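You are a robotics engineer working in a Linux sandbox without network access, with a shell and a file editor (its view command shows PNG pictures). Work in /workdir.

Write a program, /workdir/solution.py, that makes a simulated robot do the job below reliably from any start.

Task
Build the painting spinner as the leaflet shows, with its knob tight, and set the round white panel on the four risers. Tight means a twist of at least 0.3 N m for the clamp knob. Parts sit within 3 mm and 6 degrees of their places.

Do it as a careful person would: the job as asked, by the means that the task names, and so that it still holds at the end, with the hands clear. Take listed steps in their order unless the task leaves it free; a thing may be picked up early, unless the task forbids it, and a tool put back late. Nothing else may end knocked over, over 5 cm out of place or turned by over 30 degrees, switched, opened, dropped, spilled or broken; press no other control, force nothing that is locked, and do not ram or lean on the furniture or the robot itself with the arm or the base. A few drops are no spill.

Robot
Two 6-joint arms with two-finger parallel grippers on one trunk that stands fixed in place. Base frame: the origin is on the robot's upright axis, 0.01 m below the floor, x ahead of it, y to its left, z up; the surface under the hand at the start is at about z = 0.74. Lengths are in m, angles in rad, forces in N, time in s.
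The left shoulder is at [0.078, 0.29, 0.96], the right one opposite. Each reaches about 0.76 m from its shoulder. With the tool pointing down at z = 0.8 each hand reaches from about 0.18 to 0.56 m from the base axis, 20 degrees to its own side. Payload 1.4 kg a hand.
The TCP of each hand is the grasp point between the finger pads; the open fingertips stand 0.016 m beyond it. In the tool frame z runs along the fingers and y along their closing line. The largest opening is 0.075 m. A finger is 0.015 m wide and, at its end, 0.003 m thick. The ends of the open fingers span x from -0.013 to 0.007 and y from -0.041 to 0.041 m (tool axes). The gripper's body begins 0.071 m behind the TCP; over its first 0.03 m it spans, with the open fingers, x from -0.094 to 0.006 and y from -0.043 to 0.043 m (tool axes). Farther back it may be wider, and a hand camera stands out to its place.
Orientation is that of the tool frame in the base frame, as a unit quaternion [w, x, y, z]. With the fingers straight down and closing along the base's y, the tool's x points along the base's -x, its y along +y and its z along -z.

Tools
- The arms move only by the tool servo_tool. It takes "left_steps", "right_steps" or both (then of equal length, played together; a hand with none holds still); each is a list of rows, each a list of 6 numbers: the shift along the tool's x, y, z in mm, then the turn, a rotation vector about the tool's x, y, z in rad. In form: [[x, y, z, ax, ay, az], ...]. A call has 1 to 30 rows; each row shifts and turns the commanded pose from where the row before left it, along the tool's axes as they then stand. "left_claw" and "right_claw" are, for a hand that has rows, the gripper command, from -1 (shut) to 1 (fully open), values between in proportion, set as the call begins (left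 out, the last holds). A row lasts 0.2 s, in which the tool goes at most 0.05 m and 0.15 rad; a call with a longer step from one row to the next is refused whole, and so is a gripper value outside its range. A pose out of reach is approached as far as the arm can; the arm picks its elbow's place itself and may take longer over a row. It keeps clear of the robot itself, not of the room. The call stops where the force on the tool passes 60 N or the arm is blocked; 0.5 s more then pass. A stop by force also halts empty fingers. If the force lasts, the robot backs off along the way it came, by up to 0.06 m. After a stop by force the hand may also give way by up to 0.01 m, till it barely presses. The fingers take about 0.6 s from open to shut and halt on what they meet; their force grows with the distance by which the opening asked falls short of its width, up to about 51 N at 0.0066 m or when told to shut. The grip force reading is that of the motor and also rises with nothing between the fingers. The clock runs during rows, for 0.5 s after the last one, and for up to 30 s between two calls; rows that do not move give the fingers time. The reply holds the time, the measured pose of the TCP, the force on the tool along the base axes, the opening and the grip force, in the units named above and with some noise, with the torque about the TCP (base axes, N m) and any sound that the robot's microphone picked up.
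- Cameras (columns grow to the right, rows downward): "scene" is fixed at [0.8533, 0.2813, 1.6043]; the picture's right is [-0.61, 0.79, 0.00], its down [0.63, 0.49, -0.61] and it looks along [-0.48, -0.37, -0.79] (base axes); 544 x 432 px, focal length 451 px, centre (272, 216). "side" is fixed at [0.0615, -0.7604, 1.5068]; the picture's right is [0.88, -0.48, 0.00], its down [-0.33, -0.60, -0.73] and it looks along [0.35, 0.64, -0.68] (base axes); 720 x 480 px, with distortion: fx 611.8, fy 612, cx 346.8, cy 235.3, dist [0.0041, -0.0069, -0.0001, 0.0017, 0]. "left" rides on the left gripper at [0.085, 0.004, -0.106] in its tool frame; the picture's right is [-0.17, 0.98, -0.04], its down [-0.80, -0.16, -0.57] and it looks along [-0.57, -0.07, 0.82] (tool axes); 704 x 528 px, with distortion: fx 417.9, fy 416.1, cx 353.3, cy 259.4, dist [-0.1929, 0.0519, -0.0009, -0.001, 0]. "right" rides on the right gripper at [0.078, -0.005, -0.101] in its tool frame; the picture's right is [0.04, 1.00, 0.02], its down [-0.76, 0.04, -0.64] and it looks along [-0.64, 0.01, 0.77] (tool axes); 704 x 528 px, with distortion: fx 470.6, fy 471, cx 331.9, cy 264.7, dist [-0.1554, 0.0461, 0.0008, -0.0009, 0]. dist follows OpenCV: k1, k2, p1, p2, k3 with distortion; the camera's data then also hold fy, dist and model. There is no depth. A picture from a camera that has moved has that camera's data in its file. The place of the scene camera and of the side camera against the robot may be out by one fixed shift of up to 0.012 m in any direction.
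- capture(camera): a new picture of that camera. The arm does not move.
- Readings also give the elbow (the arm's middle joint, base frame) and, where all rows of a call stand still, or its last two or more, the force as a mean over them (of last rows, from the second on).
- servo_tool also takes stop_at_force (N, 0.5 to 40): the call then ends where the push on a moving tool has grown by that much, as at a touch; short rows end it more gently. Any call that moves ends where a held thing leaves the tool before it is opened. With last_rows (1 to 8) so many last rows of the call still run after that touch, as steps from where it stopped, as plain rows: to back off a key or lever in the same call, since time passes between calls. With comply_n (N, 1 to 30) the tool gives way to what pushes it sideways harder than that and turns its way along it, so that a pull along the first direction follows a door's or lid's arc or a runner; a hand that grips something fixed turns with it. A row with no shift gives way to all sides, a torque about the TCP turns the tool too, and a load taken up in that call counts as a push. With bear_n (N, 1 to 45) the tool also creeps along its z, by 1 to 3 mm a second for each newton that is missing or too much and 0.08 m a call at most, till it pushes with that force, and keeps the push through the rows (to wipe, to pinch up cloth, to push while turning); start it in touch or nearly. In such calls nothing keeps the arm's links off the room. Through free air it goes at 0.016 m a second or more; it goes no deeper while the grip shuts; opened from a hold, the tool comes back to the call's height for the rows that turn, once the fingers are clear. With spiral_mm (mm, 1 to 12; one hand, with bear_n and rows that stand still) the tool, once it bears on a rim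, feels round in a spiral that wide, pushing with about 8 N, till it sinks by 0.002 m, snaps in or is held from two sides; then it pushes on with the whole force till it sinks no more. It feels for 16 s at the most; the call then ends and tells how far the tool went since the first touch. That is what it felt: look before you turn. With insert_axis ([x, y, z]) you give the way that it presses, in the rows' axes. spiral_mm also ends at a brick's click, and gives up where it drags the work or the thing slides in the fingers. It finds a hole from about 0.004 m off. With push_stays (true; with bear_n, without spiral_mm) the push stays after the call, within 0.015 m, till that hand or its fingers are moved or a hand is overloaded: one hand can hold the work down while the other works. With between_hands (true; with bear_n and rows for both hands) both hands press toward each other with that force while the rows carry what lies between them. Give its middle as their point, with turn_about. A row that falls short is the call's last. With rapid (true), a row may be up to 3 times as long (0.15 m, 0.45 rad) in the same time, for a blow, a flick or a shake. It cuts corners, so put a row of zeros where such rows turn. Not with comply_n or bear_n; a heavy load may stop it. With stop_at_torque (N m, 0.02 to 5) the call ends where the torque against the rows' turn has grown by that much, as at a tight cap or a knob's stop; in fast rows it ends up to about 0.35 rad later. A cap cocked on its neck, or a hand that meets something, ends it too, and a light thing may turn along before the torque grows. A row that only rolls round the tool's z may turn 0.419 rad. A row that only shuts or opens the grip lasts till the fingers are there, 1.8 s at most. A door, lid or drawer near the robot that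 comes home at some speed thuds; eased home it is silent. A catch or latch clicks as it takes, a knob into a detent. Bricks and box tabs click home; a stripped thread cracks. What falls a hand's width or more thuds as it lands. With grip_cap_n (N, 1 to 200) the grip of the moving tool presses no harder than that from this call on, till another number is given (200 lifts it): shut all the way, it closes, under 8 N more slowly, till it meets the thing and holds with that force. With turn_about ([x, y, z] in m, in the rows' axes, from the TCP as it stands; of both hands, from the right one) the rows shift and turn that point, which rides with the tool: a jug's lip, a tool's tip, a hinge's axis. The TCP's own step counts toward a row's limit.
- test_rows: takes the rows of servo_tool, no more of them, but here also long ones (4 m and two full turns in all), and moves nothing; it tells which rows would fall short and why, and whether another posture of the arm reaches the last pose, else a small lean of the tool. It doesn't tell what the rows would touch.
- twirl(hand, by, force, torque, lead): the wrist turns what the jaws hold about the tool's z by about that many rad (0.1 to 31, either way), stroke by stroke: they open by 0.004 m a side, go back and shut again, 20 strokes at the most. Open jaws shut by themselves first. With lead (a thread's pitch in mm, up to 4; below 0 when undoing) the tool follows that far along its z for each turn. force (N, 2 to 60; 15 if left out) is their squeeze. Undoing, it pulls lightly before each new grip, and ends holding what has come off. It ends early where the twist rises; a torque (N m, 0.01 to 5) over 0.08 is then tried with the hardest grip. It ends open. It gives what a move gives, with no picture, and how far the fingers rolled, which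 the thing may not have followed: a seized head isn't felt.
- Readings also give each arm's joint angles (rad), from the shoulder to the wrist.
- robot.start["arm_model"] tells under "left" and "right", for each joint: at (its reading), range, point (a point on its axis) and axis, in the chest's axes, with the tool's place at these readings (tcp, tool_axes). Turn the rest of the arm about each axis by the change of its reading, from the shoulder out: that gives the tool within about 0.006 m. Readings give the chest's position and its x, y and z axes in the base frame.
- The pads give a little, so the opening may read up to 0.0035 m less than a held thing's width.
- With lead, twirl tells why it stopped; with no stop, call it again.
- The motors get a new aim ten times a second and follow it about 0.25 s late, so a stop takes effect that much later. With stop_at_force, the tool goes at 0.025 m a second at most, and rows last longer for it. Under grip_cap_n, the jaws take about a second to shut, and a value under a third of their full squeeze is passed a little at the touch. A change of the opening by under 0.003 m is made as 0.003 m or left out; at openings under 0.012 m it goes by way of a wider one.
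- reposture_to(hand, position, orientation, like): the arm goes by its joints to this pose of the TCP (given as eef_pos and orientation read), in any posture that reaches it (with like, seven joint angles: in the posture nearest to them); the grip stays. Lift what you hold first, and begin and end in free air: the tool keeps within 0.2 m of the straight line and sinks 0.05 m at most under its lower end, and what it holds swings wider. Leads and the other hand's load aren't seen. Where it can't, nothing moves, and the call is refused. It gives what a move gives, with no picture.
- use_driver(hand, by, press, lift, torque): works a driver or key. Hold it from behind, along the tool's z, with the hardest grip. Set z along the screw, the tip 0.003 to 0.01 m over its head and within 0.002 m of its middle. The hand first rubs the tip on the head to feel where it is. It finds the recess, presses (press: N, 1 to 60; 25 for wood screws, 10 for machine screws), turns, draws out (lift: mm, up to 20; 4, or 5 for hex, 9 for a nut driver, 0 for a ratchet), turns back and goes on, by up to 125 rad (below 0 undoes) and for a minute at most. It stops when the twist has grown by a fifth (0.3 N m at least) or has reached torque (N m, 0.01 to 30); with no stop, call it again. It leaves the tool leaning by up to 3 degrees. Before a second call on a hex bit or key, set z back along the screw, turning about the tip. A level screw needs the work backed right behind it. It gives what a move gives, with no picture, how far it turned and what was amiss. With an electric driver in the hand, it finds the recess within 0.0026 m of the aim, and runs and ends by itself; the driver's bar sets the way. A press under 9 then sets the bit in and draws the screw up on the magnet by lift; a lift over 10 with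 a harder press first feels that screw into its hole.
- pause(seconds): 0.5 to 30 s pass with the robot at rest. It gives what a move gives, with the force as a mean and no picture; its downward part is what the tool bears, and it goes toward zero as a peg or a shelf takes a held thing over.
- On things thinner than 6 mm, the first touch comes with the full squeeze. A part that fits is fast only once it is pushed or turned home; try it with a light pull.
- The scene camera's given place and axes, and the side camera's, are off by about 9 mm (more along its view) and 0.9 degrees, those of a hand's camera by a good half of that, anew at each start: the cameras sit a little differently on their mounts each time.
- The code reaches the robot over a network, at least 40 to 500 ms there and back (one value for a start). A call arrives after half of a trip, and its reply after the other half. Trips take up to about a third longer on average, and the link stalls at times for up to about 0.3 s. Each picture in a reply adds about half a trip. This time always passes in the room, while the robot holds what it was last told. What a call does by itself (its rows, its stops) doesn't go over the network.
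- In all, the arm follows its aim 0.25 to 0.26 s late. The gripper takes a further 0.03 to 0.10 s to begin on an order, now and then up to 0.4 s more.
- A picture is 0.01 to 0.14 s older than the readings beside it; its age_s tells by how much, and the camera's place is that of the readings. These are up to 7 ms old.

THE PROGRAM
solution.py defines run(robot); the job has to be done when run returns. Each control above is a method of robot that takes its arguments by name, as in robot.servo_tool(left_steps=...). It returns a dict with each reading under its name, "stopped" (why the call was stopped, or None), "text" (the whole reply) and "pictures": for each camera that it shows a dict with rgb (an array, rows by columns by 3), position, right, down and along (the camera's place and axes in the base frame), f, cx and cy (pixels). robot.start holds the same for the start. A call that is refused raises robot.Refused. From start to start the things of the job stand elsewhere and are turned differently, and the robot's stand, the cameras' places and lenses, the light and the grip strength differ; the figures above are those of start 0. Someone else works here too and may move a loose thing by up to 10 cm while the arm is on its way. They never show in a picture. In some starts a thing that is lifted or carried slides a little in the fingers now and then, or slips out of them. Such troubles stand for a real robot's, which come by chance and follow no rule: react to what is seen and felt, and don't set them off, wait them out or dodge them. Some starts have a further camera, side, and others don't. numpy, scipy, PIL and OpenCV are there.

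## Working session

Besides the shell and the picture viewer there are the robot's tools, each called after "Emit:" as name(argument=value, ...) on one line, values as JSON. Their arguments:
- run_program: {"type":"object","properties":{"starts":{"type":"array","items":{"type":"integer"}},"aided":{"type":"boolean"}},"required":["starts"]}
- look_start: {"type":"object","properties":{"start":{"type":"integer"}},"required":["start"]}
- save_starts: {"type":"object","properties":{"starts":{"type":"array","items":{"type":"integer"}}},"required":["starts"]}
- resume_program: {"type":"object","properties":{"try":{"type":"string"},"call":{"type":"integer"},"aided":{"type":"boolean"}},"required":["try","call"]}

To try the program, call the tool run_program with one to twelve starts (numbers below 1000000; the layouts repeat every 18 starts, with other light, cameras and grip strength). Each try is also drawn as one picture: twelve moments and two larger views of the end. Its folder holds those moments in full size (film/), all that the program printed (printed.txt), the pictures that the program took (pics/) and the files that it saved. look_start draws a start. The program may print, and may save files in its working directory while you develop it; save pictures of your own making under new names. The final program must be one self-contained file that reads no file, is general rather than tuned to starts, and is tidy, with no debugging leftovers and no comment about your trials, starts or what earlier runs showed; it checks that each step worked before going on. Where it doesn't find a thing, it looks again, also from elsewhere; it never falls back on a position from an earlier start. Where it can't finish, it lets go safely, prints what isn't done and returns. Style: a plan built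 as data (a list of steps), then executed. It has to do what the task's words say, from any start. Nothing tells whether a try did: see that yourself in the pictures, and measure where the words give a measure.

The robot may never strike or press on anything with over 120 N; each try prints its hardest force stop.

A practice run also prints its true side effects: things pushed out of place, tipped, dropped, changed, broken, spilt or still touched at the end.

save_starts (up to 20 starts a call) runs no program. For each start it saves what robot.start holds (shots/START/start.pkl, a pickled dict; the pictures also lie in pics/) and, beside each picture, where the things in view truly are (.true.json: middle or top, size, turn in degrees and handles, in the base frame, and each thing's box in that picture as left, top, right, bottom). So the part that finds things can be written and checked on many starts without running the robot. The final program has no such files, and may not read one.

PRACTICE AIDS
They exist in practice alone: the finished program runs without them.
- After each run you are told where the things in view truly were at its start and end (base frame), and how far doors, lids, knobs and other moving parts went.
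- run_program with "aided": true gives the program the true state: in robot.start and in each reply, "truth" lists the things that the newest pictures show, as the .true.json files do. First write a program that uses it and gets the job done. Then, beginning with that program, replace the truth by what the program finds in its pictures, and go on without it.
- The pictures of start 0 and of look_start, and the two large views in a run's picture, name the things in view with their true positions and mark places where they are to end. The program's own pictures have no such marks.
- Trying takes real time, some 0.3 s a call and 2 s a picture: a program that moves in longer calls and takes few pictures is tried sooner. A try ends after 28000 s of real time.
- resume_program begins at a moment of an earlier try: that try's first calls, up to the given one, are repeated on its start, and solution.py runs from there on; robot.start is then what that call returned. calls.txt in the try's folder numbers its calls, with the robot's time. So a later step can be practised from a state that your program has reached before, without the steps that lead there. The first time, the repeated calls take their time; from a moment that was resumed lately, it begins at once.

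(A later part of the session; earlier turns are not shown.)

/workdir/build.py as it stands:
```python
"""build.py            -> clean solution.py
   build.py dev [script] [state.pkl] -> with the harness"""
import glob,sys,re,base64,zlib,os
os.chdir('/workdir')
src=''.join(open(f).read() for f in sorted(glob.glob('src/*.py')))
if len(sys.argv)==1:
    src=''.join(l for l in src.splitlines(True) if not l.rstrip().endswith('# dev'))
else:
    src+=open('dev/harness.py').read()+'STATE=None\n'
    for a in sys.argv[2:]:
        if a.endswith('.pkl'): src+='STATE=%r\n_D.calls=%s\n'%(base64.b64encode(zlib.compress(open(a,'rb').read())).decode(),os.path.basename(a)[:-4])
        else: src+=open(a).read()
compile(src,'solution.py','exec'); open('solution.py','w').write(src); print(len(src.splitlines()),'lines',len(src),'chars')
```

```bash
cd /workdir && mkdir -p hist/050 && cp src/*.py hist/050/ && python build.py && cp solution.py hist/050/solution.py.txt && awk 'length>120' solution.py | wc -l && grep -nE "trace|dev\b|truth|true_of|open\(.*['\"]|pickle|checkpoint|STATE|start[s]? [0-9]" solution.py | grep -v "arm.open\|helper.open\|\.open(" | head; python -m pyflakes solution.py 2>&1 | head; python -c "import solution; print('ok')"; wc solution.py
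```

```text
2636 lines 133188 chars
0
python3.13: No module named pyflakes
ok
  2636  15972 133188 solution.py
```

```bash
cd /workdir && cat src/70_hands.py | grep -v "# dev$"
```

```text
# ---------------------------------------------------------------- handling

APPROACH = 45  # length of the straight way to and from a grip
SPREADS = (20, 9)  # by how much the fingers open beyond a part's width, with room and without
EASY = 4  # the cost up to which a plan isn't worth improving


@dataclass
class Carry:
    """Which arm takes a part, by which grip, and to which pose."""
    cost: float = np.inf
    part: Part = None
    arm: Arm = None
    grip: np.ndarray = None
    goal: np.ndarray = None
    action: object = None  # the method that carries out a plan which only prepares for another
    second: object = None  # what the other arm does
    stroke: float = 0.  # how far the part can be turned at a time

    def __lt__(self, other):
        return self.cost < other.cost

    def __bool__(self):
        return bool(self.cost < np.inf)


class Hands(Finder):
    """Takes parts and puts them down."""

    unrest = 0.  # by how much costs are shaken, so that another try goes another way
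    random = np.random.default_rng(0)
    THROAT = throat_shape()

    # ---- planning

    def strain(self, arm, tools, rise, most_lean=62 * DEG):
        """How awkward these tool poses are, with the ways back and up from them; inf if out of reach."""
        lean = np.pi - tilt(tools)
        costs, near = np.full(lean.shape, np.inf), lean < most_lean
        near[near] = arm.slack(arm.joints(tools[near])) > -.09
        if near.any():
            read = arm.reading(tools[near])
            slack = arm.slack(arm.joints(np.stack([read, raised(read, rise), backed(read, APPROACH)]))).min(0)
            costs[near] = np.where(slack > .05, 3 * ramp(slack, .35, .05) ** 2, np.inf)
        slant = (lean / (50 * DEG)) ** 2 + 2 * ramp(lean, 40 * DEG, 60 * DEG)
        return costs + slant + self.unrest * self.random.random(costs.shape)

    def spindles(self):
        """The parts onto which others are slipped."""
        return [part for part in self.parts if part.kind in (FOOT, HUB)]

    def pinches(self, part, tools):
        """Whether another part reaches in between the fingers at these poses."""
        others = self.things([part, *self.spindles()])[1:]
        return any(self.THROAT.apart(tools, *thing, 5.).min() < 5 for thing in others)

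    def squeeze(self, arm, part, at, grip):
        """How tight it is round the open hand at a grip (inf if it doesn't fit), and how far it may open."""
        tools = np.concatenate([raised(at @ grip, [3, 13, 28]), backed(raised(at @ grip, 3), [20, APPROACH])])
        room = min(self.room_for(arm.body, tools, [part]).min(),
                   arm.body.distance(carry(inverse(grip), part.shape.skin)).min())
        options = [(np.inf, part.width(grip) + SPREADS[-1])]
        for penalty, spread in enumerate(SPREADS) if room > 4 and not self.pinches(part, tools[:3]) else ():
            opening = min(part.width(grip) + spread, FULL_OPENING)
            gaps = self.room_at(arm, tools, opening, [part])
            cost = 2 * penalty + 1.5 * ramp(gaps[0], 4.5, 2) + 3 * ramp(gaps[1:].min(), 12, 2) ** 2
            if gaps.min() > 2:
                options.append((cost + 2 * ramp(room, 30, 4) ** 2, opening))
            if gaps.min() > 2 and cost < 2 or gaps.min() < -4:
                break
        return min(options)

    def hidden(self, arm, part, at, grip):
        """The share of a part that other things hide from the camera as the hand comes to a grip."""
        points, eye = carry(at, part.shape.skin[::5]), place(backed(at @ grip, APPROACH) @ arm.lens)
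        hidden = [shape.hides(carry(inverse(where), points), carry(inverse(where), eye[None])[0], -1)
                  for shape, where in self.things([part]) if where[2, 3] > at[2, 3] + 15]
        return np.any(hidden, axis=0).mean()

    def takings(self, part, at=None, shallow=False):
        """For each arm that can take a part: the arm, its grips and their costs."""
        if at is None and self.holder(part):
            return [(self.holder(part), self.holder(part).grip[None], np.zeros(1))]
        at, (grips, drawbacks), found = part.at if at is None else at, part.grips(shallow), []
        for arm in self.arms:
            costs = drawbacks[:, None] + self.strain(arm, at @ grips, 25) + 4 * np.abs((at @ grips)[..., 2, 1])
            choices = []
            for row, row_costs in zip(grips, costs):
                index, cost = cheapest(row_costs, lambda i: self.squeeze(arm, part, at, row[i])[0])
                if index:
                    choices.append((row[index], cost + 3 * self.hidden(arm, part, at, row[index])))
            if choices:
                found.append((arm, *map(np.array, zip(*choices))))
        return found if found or shallow or part.kind not in (COLLAR, KNOB) else self.takings(part, at, True)

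    def plan(self, part, takings, goals, rise, clear_of=()):
        """The easiest way to lower a part to one of some goals; goals(arm, grips) gives their poses and costs."""
        best = Carry()
        for arm, grips, costs in takings:
            poses, extra = goals(arm, grips)
            poses = np.broadcast_to(poses, (len(poses), *grips.shape))

            def tightness(i, j):
                if any(part.shape.apart(poses[i, j][None], *thing)[0] < 12 for thing in clear_of):
                    return np.inf
                return self.squeeze(arm, part, poses[i, j], grips[j])[0]

            index, cost = cheapest(costs + extra + self.strain(arm, poses @ grips, rise), tightness, 80)
            if cost < best.cost:
                best = Carry(cost, part, arm, grips[index[1]], poses[index].copy())
        return best

    def plan_to(self, part, seats, rise, takings=None, costs=0.):
        takings = self.takings(part) if takings is None else takings
        return self.plan(part, takings, lambda *_: (seats[:, None], np.reshape(costs, (-1, 1))), rise)

    def free_spots(self, part):
        """Clear spots on the board, those in easy reach of both arms first."""
        spots = carry(self.board, self.scale * grid(np.arange(-135, 120, 15), np.arange(-60, 390, 15), [0]))
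        room = np.min([shape.distance(carry(inverse(at), spots + 8 * Z)) for shape, at in self.things([part])[1:]]
                      + [norm(spots - self.on_board(WASHER_PEG), axis=1) - 15], axis=0) - min(part.shape.size, 30)
        reach = np.max([norm((spots - arm.root)[:, :2], axis=1) for arm in self.arms], axis=0)
        chosen = []
        for i in np.argsort(reach + 4 * (45 - room).clip(0) + 2 * (320 - spots[:, 0]).clip(0)):
            if room[i] > 15 and all(norm(spots[i] - other) > 50 for other in chosen):
                chosen.append(spots[i])
        return chosen[:10]

    def plan_aside(self, part, onward=lambda at: 0., may_topple=False):
        """The easiest way to put a part on a clear spot; onward(pose) tells what it costs to go on from there."""
        def goals(arm, grips):
            yaw, pitch = grid(heading(spot - arm.root) + span(105, 15) * DEG, span(56, 8) * DEG).T
            poses = pointing(yaw, pitch)[:, None] @ inverse(grips)
            poses[..., :3, 3] = spot
            poses, lean = part.resting(poses, spot[2]), np.abs(tilt(poses) - lie)
            drop = (spot[2] + .5 - carry(poses @ grips, FINGER[1:3])[..., 2].min(-1)).clip(0, 10)
            poses = raised(poses, drop)
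            corners = carry(inverse(self.board) @ poses, part.shape.corners) / self.scale
            fine = (((corners > BOARD_LOW - 15) & (corners < BOARD_HIGH + 15))[..., :2].all((-1, -2))
                    & (carry(poses @ grips, arm.body.corners)[..., 2].min(-1) > spot[2] + 2)
                    & ((lean < part.steady_lean()) | may_topple))
            averted = np.abs(wrap(heading(poses[..., :3, 2]) - heading(arm.root - spot)))
            return poses, np.where(fine, drop + lean / (5 * DEG) + np.sin(lie) * (4 + 6 * averted), np.inf)

        best, takings = Carry(), self.takings(part)
        stays_flat = part.kind.reversible and abs(part.at[2, 2]) > .8  # on its rim, a ring may roll off
        for tried, spot in enumerate(self.free_spots(part)):
            for lie in (0, np.pi) if stays_flat else part.lies():
                plan = self.plan(part, takings, goals, 25, self.things([part])[1:])
                if plan < best:
                    cost = plan.cost + 1 + onward(part.settled(plan.goal, spot[2]))
                    best = min(best, replace(plan, cost=cost, action=self.set_aside))
            if best and tried >= 2:
                break
        return best

    def plan_drag(self, part, onward):
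        """The easiest way to draw a part along under the shut fingertips, but never toward an edge."""
        if self.holder(part) or abs(part.at[2, 2]) < .99:
            return Carry()
        distance, direction = grid((20, 45, 90), heading(self.board[:3, 0]) + np.arange(8) * 45 * DEG).T
        goals = pose(distance[:, None] * level(direction)) @ part.at
        on_board, ahead = self.beyond_board(place(part.at)) < 0, (inverse(self.board) @ goals)[:, 0, 3]
        safe = ((self.beyond_board(place(goals)) < (-20 if on_board else 50))
                & (ahead > min((inverse(self.board) @ part.at)[0, 3] - 1, self.MAP[0][0] + 20)))
        tools = pointing(*grid(np.arange(24) * 15 * DEG, span(48, 8) * DEG).T) @ pose(-PAD)
        tools = pose(place(part.at)) @ raised(tools, part.height / 2 - carry(tools, FINGER[1:3])[..., 2].min(1))
        grips, plans = inverse(part.at) @ tools, [Carry()]
        for goal in goals[safe]:
            way = nudged(raised(part.at, 3), np.linspace(0, 1, 6)[:, None] * gap(goal, part.at))
            rest = onward(goal) if self.room_for(part.shape, way, [part]).min() > -1.5 else np.inf
            for arm in self.arms if rest < np.inf else ():
                index, cost = cheapest(self.strain(arm, way[[0, -1], None] @ grips, 35).max(0), lambda i: (
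                    0 if self.room_at(arm, way @ grips[i], 0, [part]).min() > 5 else np.inf))
                if index:
                    plans.append(Carry(cost + rest + 8, part, arm, grips[index], goal, self.drag))
        return min(plans)

    def plan_pass(self, part, seats):
        """How one hand can pass a part to the other, low over the board, to get it the right way up for these seats."""
        poses = pose(self.random.uniform((-110, -90, 70), (30, 90, 280), (6000, 3)) + place(self.board) * [1, 0, 1],
                     Rotation.from_quat(self.random.normal(size=(6000, 4))).as_rotvec())
        poses = poses[(self.room_for(part.shape, poses, [part]) > 30)
                      & (part.shape.apart(poses, self.TRUNK, np.eye(4)) > 20)]
        wanted = part.grips()[0].reshape(-1, 4, 4)
        wanted = wanted[tilt(seats[0] @ wanted) > 135 * DEG]
        best, exposure = Carry(), (place(poses) - place(self.board)) @ [-.02, 0, .02] + 3 * np.abs(poses[:, 2, 0])
        for giver, grips, costs in self.takings(part):
            taker = self.other(giver)
            giving = costs + exposure[:, None] + self.strain(giver, poses[:, None] @ grips, 0, 100 * DEG)
            taking = (in_batches(lambda some: self.strain(taker, some[:, None] @ wanted, 0, 100 * DEG), poses)
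                      + self.strain(taker, seats[:, None] @ wanted, 45).min(0).clip(0, 5))
            side_by_side = norm(place(grips)[:, None] - place(wanted), axis=2) > 80
            rows = np.argsort(giving.min(1) + taking.min(1))[:60]

            def tightness(row, i, j):
                at = poses[rows[row]]
                tools = backed(at @ wanted[j], [0, APPROACH])
                hand, q = taker.hand(part.width(wanted[j]) + SPREADS[0]), taker.joints(taker.reading(tools))
                room = min(self.room_between(taker, q, [], at @ grips[i]).min(),
                           hand.apart(tools, giver.hand(45), at @ grips[i]).min(),
                           self.room_at(giver, (at @ grips[i])[None], 45, [part])[0])
                return 3 * ramp(room, 40, 15) + self.squeeze(taker, part, at, wanted[j])[0] if room > 15 else np.inf

            both = giving[rows, :, None] + taking[rows, None] + np.where(side_by_side, 0, np.inf)
            index, cost = cheapest(both, tightness, 400)
            if cost < best.cost:
                taking = Carry(cost, part, taker, wanted[index[2]], poses[rows[index[0]]])
                best = Carry(cost, part, giver, grips[index[1]], taking.goal, self.turn_over, taking)
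        return best

    # ---- doing

    def holder(self, part):
        return next((arm for arm in self.arms if arm.load is part), None)

    def sight_load(self, arm, views):
        """Note how the part sits in the fingers, where it may have slid or swung; tells whether it was seen.

        One picture tells the part's distance poorly, so it may change that only a little.
        """
        part, expected = arm.load, arm.load_at
        if not arm.holds():
            raise Trouble(f"the {part.kind.name} is not between the fingers")
        swings = about(place(arm.at @ pose(PAD)), np.outer(span(24, 3) * DEG, arm.at[:3, 1])) @ expected
        slid = scan(views, part.shape, swings, grid(span(12, 1), [0], span(12, 1)) @ arm.at[:3, :3].T)
        found = best_fit(views, part.shape, [expected, slid[0], *swings[[6, 7, 9, 10]], *part.lookalikes(expected)],
                         leeway([2, .8, 2], [.8, 3, .8], arm.at), self.things(), (10, 6, 4, 3, 2, 1.5))
        change, ray = gap(found.at, expected)[:3], unit(place(expected) - place(views[0].at))
        seen = found.score > .27 + .1 * ramp(norm(change), 8, 20)
        if seen:
            along, likely = dot(change, ray), .7 + 1.5 * norm(np.cross(change, ray)) if found.witnesses < 2 else np.inf
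            arm.grip = inverse(pose((np.clip(along, -likely, likely) - along) * ray) @ found.at) @ arm.at
        return seen

    def watch(self, arm, tools):
        """Bring the free hand's camera to where it sees this hand's load from the side, clear of these tool poses."""
        watcher, middle = self.other(arm), place(arm.load_at)
        skin = carry(inverse(arm.grip), arm.load.shape.skin)

        def drawback(tool):
            q, eye = watcher.joints(watcher.reading(tool))[None], place(tool @ watcher.lens)
            if any(self.room_between(watcher, q, [(watcher.hand(), tool[None])], at)[0] < 30 for at in tools):
                return np.inf
            between = heading(middle - eye) - heading(middle - place(arm.at @ arm.lens))
            hidden = arm.hand().hides(skin, carry(inverse(arm.at), eye[None])[0], 3).mean()
            return 1.5 / ((1 - hidden) * np.sin(between) ** 2 + .05)

        watcher.open(FULL_OPENING)
        self.face(watcher, middle - 15 * Z, 290 + arm.load.shape.size / 2, 0, 10, drawback)

    def approach(self, part, arm, grip, opening):
        """Bring the fingers near a part after a last look at it, which comes earlier if the part will be hidden."""
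        hidden = not part.fitted and self.hidden(arm, part, part.at, grip) > .6 / (1 + self.unrest)
        if hidden:
            self.refresh(part, self.look_from_sides(place(part.at), 260 + part.shape.size))
        self.park(self.other(arm))
        arm.open(max(opening, 50))
        self.travel(arm, backed(part.at @ grip, APPROACH))
        view = self.look(arm)
        if not hidden:
            self.refresh(part, [view])
        arm.open(opening)
        arm.glide(backed(part.at @ grip, 25))

    def reach_for(self, part, arm, grip):
        """Bring the open fingers round a part."""
        self.approach(part, arm, grip, self.squeeze(arm, part, part.at, grip)[1])
        arm.glide(raised(part.at @ grip, 3))
        arm.settle(part.at @ grip, 1)

    def refresh(self, part, views):
        if not self.confirm(part, views, part.at):
            part.lost = True
            raise Trouble(f"the {part.kind.name} is not where it was")

    def close_on(self, part, arm, grip):
        arm.open(0)
        if not arm.holds(part.width(grip)):
            part.lost = not self.holder(part)
            raise Trouble(f"the fingers missed the {part.kind.name}")
        arm.load, arm.grip_is_bad = part, False
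        arm.grip = grip @ twist(untwist(inverse(part.at @ grip) @ arm.at) * [1, 0, 1, 0, 1, 0])

    def take(self, plan):
        """Grip a part and lift it, unless it is in the hand already."""
        part, arm, grip = plan.part, plan.arm, plan.grip
        if arm.load is part:
            return
        self.reach_for(part, arm, grip)
        self.close_on(part, arm, grip)
        arm.glide(raised(arm.at, self.lift_for(part)), 8)
        self.sight_load(arm, [self.look(arm, at_load=True)])

    def let_go(self, arm, rise=35):
        """Ease off, open the fingers and lift the hand clear."""
        part, tool = arm.load, arm.at
        part.at, arm.load = arm.load_at, None
        if norm(place(arm.aim) - place(arm.read)) > 3:
            arm.push(tool)
        arm.open(self.squeeze(arm, part, part.at, arm.grip)[1])
        arm.glide(raised(tool, rise))

    def set_aside(self, plan):
        """Put a part on the board, and see how it has come to lie."""
        part, arm = plan.part, plan.arm
        self.take(plan)
        tool, doubt = plan.goal @ plan.grip, 25 * arm.grip_is_bad
        self.park(self.other(arm))
        self.travel(arm, raised(tool, 25 + doubt))
        seen = self.sight_load(arm, [self.look(arm, at_load=True)])
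        tool = part.resting(tool @ inverse(arm.grip), self.board[2, 3]) @ arm.grip
        if seen:
            arm.glide(raised(tool, 7))
        arm.sink(tool, 1)
        self.let_go(arm)
        settled = part.settled(part.at, self.board[2, 3])
        steady = seen and abs(tilt(settled) - tilt(part.at)) <= 14 * DEG
        if not (steady and self.confirm(part, [self.look(arm)], settled)):
            self.search(part)

    def drag(self, plan):
        """Draw a part along under the shut fingertips, and see where it has got to."""
        part, arm = plan.part, plan.arm
        self.approach(part, arm, plan.grip, 0)
        arm.settle(raised(part.at @ plan.grip, 5), 1)
        arm.sink(part.at @ plan.grip, -4)
        arm.sweep(lambda share: pose(share * (place(plan.goal) - place(part.at))) @ arm.aim, 4)
        arm.glide(raised(arm.at, 35))
        self.search(part)

    def turn_over(self, giving):
        """Turn a part the right way up by passing it from one hand to the other."""
        taking = giving.second
        part, giver, taker = giving.part, giving.arm, taking.arm
        self.take(giving)
        self.park(taker)
        self.travel(giver, giving.goal @ giver.grip)
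        taker.open(part.width(taking.grip) + SPREADS[0])
        self.travel(taker, backed(giver.load_at @ taking.grip, APPROACH))
        views, expected = [self.look(taker, at_load=True)], giver.load_at
        guess = scan(views, part.shape, [expected], grid(*[span(8, 1)] * 3))[0]
        found = best_fit(views, part.shape, [expected, guess], leeway(4, 1.5), (), (14, 10, 6, 4, 3, 2))
        part.at = found.at if found.score > .3 else expected
        taker.glide(backed(part.at @ taking.grip, 25))
        taker.settle(part.at @ taking.grip, 1)
        self.close_on(part, taker, taking.grip)
        giver.load = None
        giver.open(giver.opening + SPREADS[0])
        giver.glide(backed(giver.at, APPROACH))
        self.park(giver)
        self.sight_load(taker, [self.look(taker, at_load=True)])

    def lift_for(self, part):
        """How far a part has to be lifted straight to come free."""
        lifts = np.arange(25, 90, 10)
        free = self.room_for(part.shape, raised(part.at, lifts), [part]) > 6
        return lifts[free.argmax()]

    def withdraw(self, arm):
        """Bring the hand out of whatever is round it, by the freest straight way that doesn't run into anything."""
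        ends = np.concatenate([raised(arm.at, [75, 50]), backed(raised(arm.at, [20, 0]), 50), raised(arm.at, [25])])
        ends, ways = ends[arm.slack(arm.joints(arm.reading(ends))) > .02], []
        for end in ends:
            tools = nudged(arm.at, np.linspace(0, 1, 11)[:, None] * gap(end, arm.at))
            q = arm.joints(arm.reading(tools))
            gaps = np.minimum(self.room_at(arm, tools), self.room_between(arm, q, [(arm.hand(), tools)]))
            if arm.load:
                gaps = np.minimum(gaps, self.room_for(arm.load.shape, tools @ inverse(arm.grip), self.spindles()))
            straight_up = norm((place(end) - place(arm.at))[:2]) < 1
            if (straight_up if arm.load else gaps[0] < 20) and gaps.min() > min(gaps[0], 4) - 3:
                ways.append((gaps.clip(None, 10).sum().round(), end))
        if ways:
            arm.glide(max(ways, key=lambda way: way[0])[1])
```

Emit:
run_program(starts=[258,259,260,261,262,263,264,265,266,267,268,269])

```text
start 258: the program ran to its end; ended at 1316 s after 744 calls; force stops 0; side effects: none; picture: runs/050_start258/film.png
truly, at the start (base frame, m): spacer collar middle [0.569, 0.182, 0.749], turned 20.0 degrees; ball bearing middle [0.635, 0.103, 0.743], turned -57.0 degrees; drip shield middle [0.436, 0.243, 0.746], turned -17.0 degrees; spinner hub middle [0.577, 0.236, 0.77], turned 156.0 degrees; wide washer middle [0.443, 0.109, 0.756], turned -116.0 degrees; spinner arm middle [0.45, -0.04, 0.748], turned -179.0 degrees; spinner arm middle [0.479, 0.026, 0.748], turned -7.0 degrees; panel riser middle [0.335, -0.277, 0.769], turned 143.0 degrees; panel riser middle [0.386, -0.282, 0.769], turned -147.0 degrees; panel riser middle [0.437, -0.286, 0.769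], turned -39.0 degrees; panel riser middle [0.488, -0.29, 0.769], turned -157.0 degrees; round painting panel middle [0.417, -0.446, 0.798], turned -71.0 degrees; clamp knob middle [0.305, -0.157, 0.749], turned -161.0 degrees; spinner foot middle [0.457, -0.152, 0.782], turned -95.0 degrees; spinner work board middle [0.448, -0.152, 0.76], turned -95.0 degrees; spinner leaflet middle [0.74, -0.188, 0.864], turned -96.0 degrees
truly, at the end (base frame, m): spacer collar middle [0.45, -0.159, 0.771], turned -83.0 degrees; ball bearing middle [0.45, -0.158, 0.784], turned -31.0 degrees; drip shield middle [0.451, -0.159, 0.794], turned -137.0 degrees; spinner hub middle [0.45, -0.159, 0.828], turned 98.0 degrees; wide washer middle [0.45, -0.158, 0.849], turned -174.0 degrees; spinner arm middle [0.45, -0.159, 0.841], turned 99.0 degrees; spinner arm middle [0.45, -0.159, 0.841], turned 9.0 degrees; panel riser middle [0.547, -0.144, 0.861], turned 105.0 degrees; panel riser middle [0.466, -0.256, 0.861], turned -14.0 degrees; panel riser middle [0.434, -0.062, 0.861], turned 139.0 degrees; panel riser middle [0.352, -0.173, 0.861], turned 24.0 degrees; round painting panel middle [0.449, -0.159, 0.877], turned -51.0 degrees; clamp knob middle [0.45, -0.159, 0.858], turned -25.0 degrees; spinner foot middle [0.451, -0.158, 0.782], turned -96.0 degrees; spinner work board middle [0.448, -0.152, 0.76], turned -95.0 degrees
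Could not yet set riser 3 in its arm's middle hole: the right arm stopped short: stopped in row 3 (right hand): the held thing left the tool; the commanded pose is now the measured one
The spinner is built.

start 259: the program ran to its end; ended at 1769 s after 829 calls; force stops 0; side effects: none; picture: runs/050_start259/film.png
truly, at the start (base frame, m): spacer collar middle [0.24, 0.131, 0.745], turned 162.0 degrees; ball bearing middle [0.447, 0.112, 0.759], turned -98.0 degrees; drip shield middle [0.284, 0.242, 0.758], turned -5.0 degrees; spinner hub middle [0.567, 0.138, 0.783], turned -11.0 degrees; wide washer middle [0.395, 0.13, 0.768], turned -79.0 degrees; spinner arm middle [0.272, -0.103, 0.76], turned 95.0 degrees; spinner arm middle [0.423, 0.049, 0.76], turned 0.0 degrees; panel riser middle [0.322, -0.284, 0.782], turned 35.0 degrees; panel riser middle [0.375, -0.283, 0.782], turned 14.0 degrees; panel riser middle [0.429, -0.283, 0.782], turned -93.0 degrees; panel riser middle [0.482, -0.282, 0.782], turned -23.0 degrees; round painting panel middle [0.451, -0.453, 0.812], turned -137.0 degrees; clamp knob middle [0.516, 0.228, 0.761], turned 35.0 degrees; spinner foot middle [0.437, -0.142, 0.796], turned -89.0 degrees; spinner work board middle [0.427, -0.142, 0.772], turned -89.0 degrees
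truly, at the end (base frame, m): spacer collar middle [0.437, -0.142, 0.784], turned 25.0 degrees; ball bearing middle [0.437, -0.142, 0.798], turned -177.0 degrees; drip shield middle [0.437, -0.142, 0.808], turned -96.0 degrees; spinner hub middle [0.437, -0.142, 0.843], turned -48.0 degrees; wide washer middle [0.437, -0.141, 0.865], turned 2.0 degrees; spinner arm middle [0.437, -0.142, 0.857], turned 43.0 degrees; spinner arm middle [0.437, -0.142, 0.857], turned -47.0 degrees; panel riser middle [0.513, -0.072, 0.877], turned 63.0 degrees; panel riser middle [0.508, -0.216, 0.877], turned -62.0 degrees; panel riser middle [0.367, -0.067, 0.877], turned -174.0 degrees; panel riser middle [0.362, -0.211, 0.877], turned -75.0 degrees; round painting panel middle [0.437, -0.14, 0.894], turned -88.0 degrees; clamp knob middle [0.437, -0.142, 0.874], turned 169.0 degrees; spinner work board middle [0.427, -0.142, 0.772], turned -89.0 degrees; spinner foot middle [0.437, -0.142, 0.796], turned -89.0 degrees
Could not yet put the washer on the stud: the washer doesn't go in
Could not yet put the washer on the stud: the fingers missed the washer
Could not yet lay the panel on the risers: the panel seems to have moved
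The spinner is built.

start 260: the program ran to its end; ended at 1293 s after 705 calls; force stops 0; side effects: none; picture: runs/050_start260/film.png
truly, at the start (base frame, m): spacer collar middle [0.315, -0.049, 0.741], turned 148.0 degrees; ball bearing middle [0.641, 0.129, 0.754], turned 103.0 degrees; drip shield middle [0.484, 0.183, 0.753], turned -170.0 degrees; spinner hub middle [0.547, 0.342, 0.757], turned -22.0 degrees; wide washer middle [0.465, 0.133, 0.763], turned 95.0 degrees; spinner arm middle [0.502, -0.021, 0.755], turned -171.0 degrees; spinner arm middle [0.485, 0.07, 0.755], turned 169.0 degrees; panel riser middle [0.401, -0.262, 0.775], turned 142.0 degrees; panel riser middle [0.451, -0.26, 0.775], turned -20.0 degrees; panel riser middle [0.502, -0.259, 0.775], turned 89.0 degrees; panel riser middle [0.553, -0.258, 0.775], turned 26.0 degrees; round painting panel middle [0.514, -0.423, 0.805], turned -100.0 degrees; clamp knob middle [0.476, 0.293, 0.741], turned -155.0 degrees; spinner work board middle [0.499, -0.125, 0.766], turned -89.0 degrees; spinner foot middle [0.508, -0.125, 0.789], turned -89.0 degrees
truly, at the end (base frame, m): spacer collar middle [0.508, -0.126, 0.778], turned -87.0 degrees; ball bearing middle [0.508, -0.126, 0.791], turned 54.0 degrees; drip shield middle [0.508, -0.126, 0.801], turned 98.0 degrees; spinner hub middle [0.508, -0.126, 0.834], turned -50.0 degrees; wide washer middle [0.508, -0.126, 0.855], turned 52.0 degrees; spinner arm middle [0.508, -0.126, 0.847], turned 131.0 degrees; spinner arm middle [0.508, -0.126, 0.847], turned -139.0 degrees; panel riser middle [0.582, -0.062, 0.867], turned 126.0 degrees; panel riser middle [0.573, -0.2, 0.867], turned -94.0 degrees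; panel riser middle [0.443, -0.052, 0.867], turned -140.0 degrees; panel riser middle [0.433, -0.19, 0.867], turned 22.0 degrees; round painting panel middle [0.507, -0.124, 0.883], turned -54.0 degrees; clamp knob middle [0.508, -0.126, 0.864], turned 169.0 degrees; spinner work board middle [0.499, -0.125, 0.766], turned -89.0 degrees; spinner foot middle [0.508, -0.126, 0.789], turned -89.0 degrees
The spinner is built.

start 261: the program ran to its end; ended at 1308 s after 712 calls; force stops 0; side effects: none; picture: runs/050_start261/film.png
truly, at the start (base frame, m): spacer collar middle [0.672, 0.188, 0.747], turned -88.0 degrees; ball bearing middle [0.39, 0.114, 0.755], turned -4.0 degrees; drip shield middle [0.408, 0.252, 0.754], turned -153.0 degrees; spinner hub middle [0.593, 0.164, 0.78], turned -24.0 degrees; wide washer middle [0.448, 0.111, 0.765], turned 83.0 degrees; spinner arm middle [0.439, -0.067, 0.756], turned -154.0 degrees; spinner arm middle [0.496, 0.047, 0.756], turned -163.0 degrees; panel riser middle [0.394, -0.315, 0.778], turned -94.0 degrees; panel riser middle [0.449, -0.312, 0.778], turned -121.0 degrees; panel riser middle [0.503, -0.308, 0.778], turned -73.0 degrees; panel riser middle [0.558, -0.305, 0.778], turned -133.0 degrees; round painting panel middle [0.536, -0.454, 0.81], turned -43.0 degrees; clamp knob middle [0.331, 0.082, 0.758], turned -149.0 degrees; spinner foot middle [0.505, -0.165, 0.793], turned -87.0 degrees; spinner work board middle [0.495, -0.165, 0.769], turned -87.0 degrees
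truly, at the end (base frame, m): spacer collar middle [0.505, -0.164, 0.781], turned 128.0 degrees; ball bearing middle [0.505, -0.165, 0.795], turned -93.0 degrees; drip shield middle [0.505, -0.165, 0.806], turned -19.0 degrees; spinner hub middle [0.505, -0.165, 0.841], turned -58.0 degrees; wide washer middle [0.505, -0.164, 0.863], turned 21.0 degrees; spinner arm middle [0.504, -0.165, 0.855], turned -148.0 degrees; spinner arm middle [0.504, -0.164, 0.855], turned 123.0 degrees; panel riser middle [0.593, -0.109, 0.876], turned -127.0 degrees; panel riser middle [0.562, -0.253, 0.876], turned -139.0 degrees; panel riser middle [0.447, -0.076, 0.876], turned -171.0 degrees; panel riser middle [0.416, -0.221, 0.876], turned 36.0 degrees; round painting panel middle [0.503, -0.165, 0.894], turned -3.0 degrees; spinner work board middle [0.495, -0.165, 0.769], turned -87.0 degrees; spinner foot middle [0.505, -0.165, 0.793], turned -87.0 degrees
Could not yet lay the other arm across it, notch down: the spinner arm is not where it was
The spinner is built.

start 262: the program ran to its end; ended at 1342 s after 758 calls; force stops 0; side effects: none; picture: runs/050_start262/film.png
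truly, at the start (base frame, m): spacer collar middle [0.511, 0.193, 0.755], turned -106.0 degrees; ball bearing middle [0.29, 0.184, 0.753], turned 63.0 degrees; drip shield middle [0.377, 0.372, 0.747], turned -143.0 degrees; spinner hub middle [0.348, 0.256, 0.777], turned 48.0 degrees; wide washer middle [0.424, 0.216, 0.762], turned -110.0 degrees; spinner arm middle [0.445, 0.088, 0.754], turned 178.0 degrees; spinner arm middle [0.464, 0.149, 0.754], turned 174.0 degrees; panel riser middle [0.356, -0.2, 0.776], turned -140.0 degrees; panel riser middle [0.409, -0.199, 0.776], turned 90.0 degrees; panel riser middle [0.463, -0.198, 0.776], turned -153.0 degrees; panel riser middle [0.517, -0.197, 0.776], turned -92.0 degrees; round painting panel middle [0.494, -0.345, 0.806], turned 31.0 degrees; clamp knob middle [0.584, 0.33, 0.755], turned -176.0 degrees; spinner foot middle [0.469, -0.056, 0.79], turned -89.0 degrees; spinner work board middle [0.459, -0.056, 0.766], turned -89.0 degrees
truly, at the end (base frame, m): spacer collar middle [0.47, -0.056, 0.778], turned -80.0 degrees; ball bearing middle [0.47, -0.056, 0.792], turned -132.0 degrees; drip shield middle [0.469, -0.057, 0.802], turned 53.0 degrees; spinner hub middle [0.47, -0.057, 0.838], turned 48.0 degrees; wide washer middle [0.47, -0.057, 0.859], turned -118.0 degrees; spinner arm middle [0.47, -0.057, 0.851], turned 139.0 degrees; spinner arm middle [0.47, -0.057, 0.851], turned 49.0 degrees; panel riser middle [0.538, 0.021, 0.872], turned -169.0 degrees; panel riser middle [0.547, -0.125, 0.872], turned -87.0 degrees; panel riser middle [0.401, -0.135, 0.872], turned 113.0 degrees; panel riser middle [0.392, 0.01, 0.872], turned -133.0 degrees; round painting panel middle [0.469, -0.059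, 0.889], turned 74.0 degrees; clamp knob middle [0.47, -0.057, 0.869], turned -148.0 degrees; spinner work board middle [0.46, -0.056, 0.766], turned -89.0 degrees; spinner foot middle [0.47, -0.057, 0.79], turned -89.0 degrees
Could not yet put the ball bearing on the collar: the right arm stopped short: stopped in row 5 (right hand): the held thing left the tool; the commanded pose is now the measured one
Could not yet set riser 1 in its arm's middle hole: the left arm stopped short: out of reach
The spinner is built.

start 263: the program ran to its end; ended at 1460 s after 750 calls; force stops 0; side effects: none; picture: runs/050_start263/film.png
truly, at the start (base frame, m): spacer collar middle [0.355, -0.119, 0.746], turned 135.0 degrees; ball bearing middle [0.427, 0.232, 0.744], turned -151.0 degrees; drip shield middle [0.542, 0.34, 0.738], turned 85.0 degrees; spinner hub middle [0.378, -0.034, 0.768], turned 121.0 degrees; wide washer middle [0.456, 0.185, 0.753], turned 89.0 degrees; spinner arm middle [0.469, 0.044, 0.745], turned -169.0 degrees; spinner arm middle [0.46, 0.129, 0.745], turned 19.0 degrees; panel riser middle [0.377, -0.217, 0.767], turned 128.0 degrees; panel riser middle [0.429, -0.217, 0.767], turned -118.0 degrees; panel riser middle [0.481, -0.217, 0.767], turned -132.0 degrees; panel riser middle [0.534, -0.218, 0.767], turned -53.0 degrees; round painting panel middle [0.516, -0.347, 0.797], turned -170.0 degrees; clamp knob middle [0.362, 0.236, 0.747], turned 145.0 degrees
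truly, at the end (base frame, m): spacer collar middle [0.493, -0.08, 0.769], turned 45.0 degrees; ball bearing middle [0.492, -0.08, 0.782], turned -132.0 degrees; drip shield middle [0.493, -0.08, 0.793], turned -41.0 degrees; spinner hub middle [0.493, -0.08, 0.827], turned 132.0 degrees; wide washer middle [0.493, -0.08, 0.848], turned -12.0 degrees; spinner arm middle [0.492, -0.08, 0.84], turned -138.0 degrees; spinner arm middle [0.492, -0.08, 0.84], turned -47.0 degrees; panel riser middle [0.567, -0.013, 0.861], turned 96.0 degrees; panel riser middle [0.561, -0.153, 0.861], turned 167.0 degrees; panel riser middle [0.423, -0.007, 0.86], turned -71.0 degrees; panel riser middle [0.418, -0.148, 0.86], turned 50.0 degrees; round painting panel middle [0.492, -0.08, 0.877], turned -134.0 degrees; clamp knob middle [0.493, -0.08, 0.858], turned 130.0 degrees; spinner work board middle [0.483, -0.08, 0.757], turned -90.0 degrees; spinner foot middle [0.492, -0.08, 0.78], turned -90.0 degrees
Could not yet put the drip shield on the bearing: the drip shield is not where it was
Could not yet lay the panel on the risers: the panel seems to have moved
The spinner is built.

start 264: the program ran to its end; ended at 1807 s after 870 calls; force stops 0; side effects: none; picture: runs/050_start264/film.png
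truly, at the start (base frame, m): spacer collar middle [0.717, 0.229, 0.763], turned -59.0 degrees; ball bearing middle [0.638, 0.329, 0.746], turned -24.0 degrees; drip shield middle [0.414, 0.188, 0.755], turned 143.0 degrees; spinner hub middle [0.469, 0.259, 0.784], turned 178.0 degrees; wide washer middle [0.557, 0.176, 0.77], turned -98.0 degrees; spinner arm middle [0.586, 0.024, 0.762], turned -14.0 degrees; spinner arm middle [0.561, 0.116, 0.762], turned 174.0 degrees; panel riser middle [0.446, -0.215, 0.783], turned -33.0 degrees; panel riser middle [0.498, -0.219, 0.783], turned 110.0 degrees; panel riser middle [0.549, -0.224, 0.783], turned 168.0 degrees; panel riser middle [0.601, -0.228, 0.783], turned 67.0 degrees; round painting panel middle [0.556, -0.345, 0.812], turned -82.0 degrees; clamp knob middle [0.502, 0.2, 0.763], turned -45.0 degrees
truly, at the end (base frame, m): spacer collar middle [0.572, -0.089, 0.785], turned -100.0 degrees; ball bearing middle [0.572, -0.089, 0.798], turned 40.0 degrees; drip shield middle [0.572, -0.089, 0.808], turned 179.0 degrees; spinner hub middle [0.571, -0.089, 0.842], turned -156.0 degrees; wide washer middle [0.572, -0.089, 0.863], turned -159.0 degrees; spinner arm middle [0.572, -0.089, 0.855], turned -65.0 degrees; spinner arm middle [0.572, -0.089, 0.855], turned -156.0 degrees; panel riser middle [0.614, -0.179, 0.875], turned -74.0 degrees; panel riser middle [0.662, -0.048, 0.875], turned 64.0 degrees; panel riser middle [0.529, 0.0, 0.875], turned -3.0 degrees; panel riser middle [0.481, -0.13, 0.875], turned 71.0 degrees; round painting panel middle [0.572, -0.089, 0.892], turned -61.0 degrees; clamp knob middle [0.571, -0.089, 0.873], turned -101.0 degrees; spinner work board middle [0.561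, -0.088, 0.773], turned -95.0 degrees; spinner foot middle [0.572, -0.089, 0.796], turned -95.0 degrees
The spinner is built.

start 265: the program ran to its end; ended at 1267 s after 667 calls; force stops 0; side effects: none; picture: runs/050_start265/film.png
truly, at the start (base frame, m): spacer collar middle [0.428, 0.268, 0.753], turned -120.0 degrees; ball bearing middle [0.364, 0.192, 0.752], turned -24.0 degrees; drip shield middle [0.524, 0.241, 0.751], turned -128.0 degrees; spinner hub middle [0.483, 0.322, 0.775], turned 159.0 degrees; wide washer middle [0.477, 0.198, 0.761], turned -99.0 degrees; spinner arm middle [0.465, 0.082, 0.752], turned 174.0 degrees; spinner arm middle [0.505, 0.125, 0.752], turned 178.0 degrees; panel riser middle [0.389, -0.206, 0.774], turned -18.0 degrees; panel riser middle [0.442, -0.207, 0.774], turned 148.0 degrees; panel riser middle [0.494, -0.209, 0.774], turned -177.0 degrees; panel riser middle [0.547, -0.211, 0.774], turned -64.0 degrees; round painting panel middle [0.517, -0.347, 0.804], turned -6.0 degrees; clamp knob middle [0.331, 0.161, 0.746], turned -141.0 degrees; spinner foot middle [0.508, -0.071, 0.788], turned -92.0 degrees; spinner work board middle [0.499, -0.07, 0.764], turned -92.0 degrees
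truly, at the end (base frame, m): spacer collar middle [0.509, -0.07, 0.776], turned -123.0 degrees; ball bearing middle [0.508, -0.07, 0.79], turned -112.0 degrees; drip shield middle [0.508, -0.071, 0.8], turned 158.0 degrees; spinner hub middle [0.508, -0.071, 0.835], turned -67.0 degrees; wide washer middle [0.508, -0.07, 0.856], turned 49.0 degrees; spinner arm middle [0.508, -0.071, 0.848], turned 113.0 degrees; spinner arm middle [0.508, -0.071, 0.848], turned 25.0 degrees; panel riser middle [0.548, -0.164, 0.869], turned -76.0 degrees; panel riser middle [0.416, -0.112, 0.869], turned 59.0 degrees; panel riser middle [0.6, -0.029, 0.868], turned 45.0 degrees; panel riser middle [0.468, 0.022, 0.868], turned -71.0 degrees; round painting panel middle [0.508, -0.071, 0.885], turned 26.0 degrees; clamp knob middle [0.508, -0.071, 0.866], turned -144.0 degrees; spinner work board middle [0.499, -0.07, 0.764], turned -92.0 degrees; spinner foot middle [0.508, -0.071, 0.788], turned -92.0 degrees
The spinner is built.

start 266: the program ran to its end; ended at 1260 s after 727 calls; force stops 0; side effects: none; picture: runs/050_start266/film.png
truly, at the start (base frame, m): spacer collar middle [0.263, 0.36, 0.742], turned -77.0 degrees; ball bearing middle [0.365, 0.231, 0.755], turned 94.0 degrees; drip shield middle [0.405, 0.308, 0.754], turned -123.0 degrees; spinner hub middle [0.547, 0.216, 0.779], turned 21.0 degrees; wide washer middle [0.42, 0.199, 0.764], turned 91.0 degrees; spinner arm middle [0.455, 0.057, 0.756], turned -174.0 degrees; spinner arm middle [0.436, 0.143, 0.756], turned -178.0 degrees; panel riser middle [0.382, -0.207, 0.777], turned 61.0 degrees; panel riser middle [0.434, -0.202, 0.777], turned 36.0 degrees; panel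 riser middle [0.486, -0.197, 0.777], turned 106.0 degrees; panel riser middle [0.537, -0.193, 0.777], turned -37.0 degrees; round painting panel middle [0.533, -0.346, 0.807], turned 66.0 degrees; clamp knob middle [0.518, 0.37, 0.749], turned -175.0 degrees; spinner foot middle [0.482, -0.06, 0.791], turned -85.0 degrees; spinner work board middle [0.473, -0.061, 0.768], turned -85.0 degrees
truly, at the end (base frame, m): spacer collar middle [0.482, -0.061, 0.78], turned 137.0 degrees; ball bearing middle [0.483, -0.061, 0.793], turned 61.0 degrees; drip shield middle [0.483, -0.06, 0.803], turned -178.0 degrees; spinner hub middle [0.483, -0.06, 0.837], turned 41.0 degrees; wide washer middle [0.483, -0.061, 0.858], turned -20.0 degrees; spinner arm middle [0.483, -0.061, 0.85], turned -139.0 degrees; spinner arm middle [0.483, -0.061, 0.85], turned 132.0 degrees; panel riser middle [0.558, 0.005, 0.871], turned -5.0 degrees; panel riser middle [0.55, -0.135, 0.87], turned 18.0 degrees; panel riser middle [0.415, 0.013, 0.87], turned -116.0 degrees; panel riser middle [0.407, -0.126, 0.871], turned 145.0 degrees; round painting panel middle [0.483, -0.061, 0.887], turned 101.0 degrees; clamp knob middle [0.483, -0.06, 0.868], turned -8.0 degrees; spinner work board middle [0.473, -0.061, 0.768], turned -85.0 degrees; spinner foot middle [0.483, -0.061, 0.791], turned -85.0 degrees
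Could not yet lay the panel on the risers: the panel seems to have moved
The spinner is built.

start 267: the program ran to its end; ended at 1445 s after 771 calls; force stops 0; side effects: none; picture: runs/050_start267/film.png
truly, at the start (base frame, m): spacer collar middle [0.415, 0.151, 0.748], turned -91.0 degrees; ball bearing middle [0.312, 0.32, 0.746], turned 77.0 degrees; drip shield middle [0.605, 0.19, 0.745], turned -93.0 degrees; spinner hub middle [0.576, 0.274, 0.77], turned -92.0 degrees; wide washer middle [0.437, 0.184, 0.755], turned -105.0 degrees; spinner arm middle [0.476, 0.056, 0.747], turned -172.0 degrees; spinner arm middle [0.453, 0.111, 0.747], turned -168.0 degrees; panel riser middle [0.358, -0.216, 0.768], turned 18.0 degrees; panel riser middle [0.41, -0.217, 0.768], turned -13.0 degrees; panel riser middle [0.462, -0.217, 0.768], turned -133.0 degrees; panel riser middle [0.514, -0.218, 0.768], turned -88.0 degrees; round painting panel middle [0.493, -0.359, 0.798], turned -52.0 degrees; clamp knob middle [0.318, 0.198, 0.748], turned -90.0 degrees; spinner foot middle [0.473, -0.081, 0.782], turned -91.0 degrees; spinner work board middle [0.464, -0.08, 0.759], turned -91.0 degrees
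truly, at the end (base frame, m): spacer collar middle [0.474, -0.081, 0.77], turned -178.0 degrees; ball bearing middle [0.474, -0.081, 0.784], turned 96.0 degrees; drip shield middle [0.473, -0.081, 0.794], turned 165.0 degrees; spinner hub middle [0.473, -0.081, 0.828], turned -138.0 degrees; wide washer middle [0.473, -0.081, 0.849], turned -132.0 degrees; spinner arm middle [0.473, -0.08, 0.841], turned -138.0 degrees; spinner arm middle [0.473, -0.08, 0.841], turned 133.0 degrees; panel riser middle [0.547, -0.014, 0.861], turned -28.0 degrees; panel riser middle [0.541, -0.154, 0.861], turned -57.0 degrees; panel riser middle [0.406, -0.007, 0.861], turned 146.0 degrees; panel riser middle [0.399, -0.147, 0.862], turned -20.0 degrees; round painting panel middle [0.473, -0.08, 0.878], turned -10.0 degrees; clamp knob middle [0.473, -0.081, 0.859], turned -23.0 degrees; spinner work board middle [0.464, -0.081, 0.759], turned -91.0 degrees; spinner foot middle [0.473, -0.081, 0.782], turned -91.0 degrees
Could not yet put the drip shield on the bearing: the left hand met something
Could not yet put the drip shield on the bearing: the left hand met something
Could not yet put the drip shield on the bearing: the left arm stopped short: out of reach
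Could not yet lay the other arm across it, notch down: the spinner arm is not in the fingers as expected
The spinner is built.

start 268: the program ran to its end; ended at 1269 s after 700 calls; force stops 0; side effects: none; picture: runs/050_start268/film.png
truly, at the start (base frame, m): spacer collar middle [0.566, 0.07, 0.744], turned -163.0 degrees; ball bearing middle [0.389, 0.068, 0.742], turned 109.0 degrees; drip shield middle [0.357, -0.106, 0.741], turned -93.0 degrees; spinner hub middle [0.552, -0.095, 0.765], turned 15.0 degrees; wide washer middle [0.49, 0.037, 0.751], turned 101.0 degrees; spinner arm middle [0.608, 0.187, 0.732], turned -5.0 degrees; spinner arm middle [0.5, -0.038, 0.743], turned -180.0 degrees; panel riser middle [0.385, -0.358, 0.764], turned 45.0 degrees; panel riser middle [0.437, -0.361, 0.764], turned 104.0 degrees; panel riser middle [0.488, -0.365, 0.764], turned -166.0 degrees; panel riser middle [0.54, -0.369, 0.764], turned -154.0 degrees; round painting panel middle [0.488, -0.538, 0.794], turned -92.0 degrees; clamp knob middle [0.431, -0.1, 0.744], turned 67.0 degrees; spinner foot middle [0.508, -0.229, 0.778], turned -94.0 degrees; spinner work board middle [0.498, -0.229, 0.755], turned -94.0 degrees
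truly, at the end (base frame, m): spacer collar middle [0.508, -0.23, 0.766], turned 112.0 degrees; ball bearing middle [0.508, -0.23, 0.779], turned 56.0 degrees; drip shield middle [0.508, -0.23, 0.79], turned 21.0 degrees; spinner hub middle [0.508, -0.23, 0.824], turned 40.0 degrees; wide washer middle [0.508, -0.23, 0.845], turned 44.0 degrees; spinner arm middle [0.508, -0.23, 0.837], turned -139.0 degrees; spinner arm middle [0.508, -0.23, 0.837], turned 131.0 degrees; panel riser middle [0.584, -0.164, 0.857], turned -8.0 degrees; panel riser middle [0.574, -0.306, 0.857], turned 35.0 degrees; panel riser middle [0.442, -0.155, 0.857], turned 36.0 degrees; panel riser middle [0.433, -0.296, 0.857], turned 64.0 degrees; round painting panel middle [0.508, -0.229, 0.874], turned -36.0 degrees; clamp knob middle [0.508, -0.23, 0.854], turned 66.0 degrees; spinner work board middle [0.498, -0.229, 0.755], turned -94.0 degrees; spinner foot middle [0.508, -0.229, 0.778], turned -94.0 degrees
The spinner is built.

start 269: the program ran to its end; ended at 1609 s after 786 calls; force stops 0; side effects: none; picture: runs/050_start269/film.png
truly, at the start (base frame, m): spacer collar middle [0.576, 0.122, 0.756], turned 119.0 degrees; ball bearing middle [0.36, 0.182, 0.754], turned 142.0 degrees; drip shield middle [0.461, 0.226, 0.753], turned -146.0 degrees; spinner hub middle [0.573, 0.047, 0.779], turned -93.0 degrees; wide washer middle [0.418, 0.082, 0.763], turned -90.0 degrees; spinner arm middle [0.441, -0.075, 0.755], turned 162.0 degrees; spinner arm middle [0.44, 0.004, 0.755], turned 174.0 degrees; panel riser middle [0.292, -0.331, 0.777], turned -30.0 degrees; panel riser middle [0.347, -0.337, 0.777], turned 80.0 degrees; panel riser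 middle [0.401, -0.343, 0.777], turned 46.0 degrees; panel riser middle [0.456, -0.349, 0.777], turned -156.0 degrees; round painting panel middle [0.39, -0.501, 0.809], turned 152.0 degrees; clamp knob middle [0.486, 0.088, 0.756], turned -176.0 degrees; spinner foot middle [0.427, -0.2, 0.792], turned -96.0 degrees; spinner work board middle [0.417, -0.199, 0.767], turned -96.0 degrees
truly, at the end (base frame, m): spacer collar middle [0.427, -0.201, 0.78], turned 119.0 degrees; ball bearing middle [0.427, -0.2, 0.794], turned 139.0 degrees; drip shield middle [0.427, -0.201, 0.805], turned -49.0 degrees; spinner hub middle [0.427, -0.2, 0.841], turned -51.0 degrees; wide washer middle [0.427, -0.2, 0.863], turned 106.0 degrees; spinner arm middle [0.428, -0.2, 0.855], turned -140.0 degrees; spinner arm middle [0.428, -0.201, 0.854], turned -50.0 degrees; panel riser middle [0.347, -0.268, 0.876], turned 107.0 degrees; panel riser middle [0.509, -0.133, 0.876], turned -48.0 degrees; panel riser middle [0.359, -0.12, 0.876], turned -64.0 degrees; panel riser middle [0.496, -0.281, 0.876], turned -4.0 degrees; round painting panel middle [0.428, -0.2, 0.893], turned -161.0 degrees; clamp knob middle [0.427, -0.2, 0.873], turned -134.0 degrees; spinner work board middle [0.417, -0.199, 0.767], turned -96.0 degrees; spinner foot middle [0.427, -0.2, 0.792], turned -96.0 degrees
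Could not yet lay the other arm across it, notch down: the spinner is not as expected
Could not yet set riser 2 in its arm's middle hole: the right arm stopped short: stopped in row 5 (right hand): the held thing left the tool; the commanded pose is now the measured one
The spinner is built.
```

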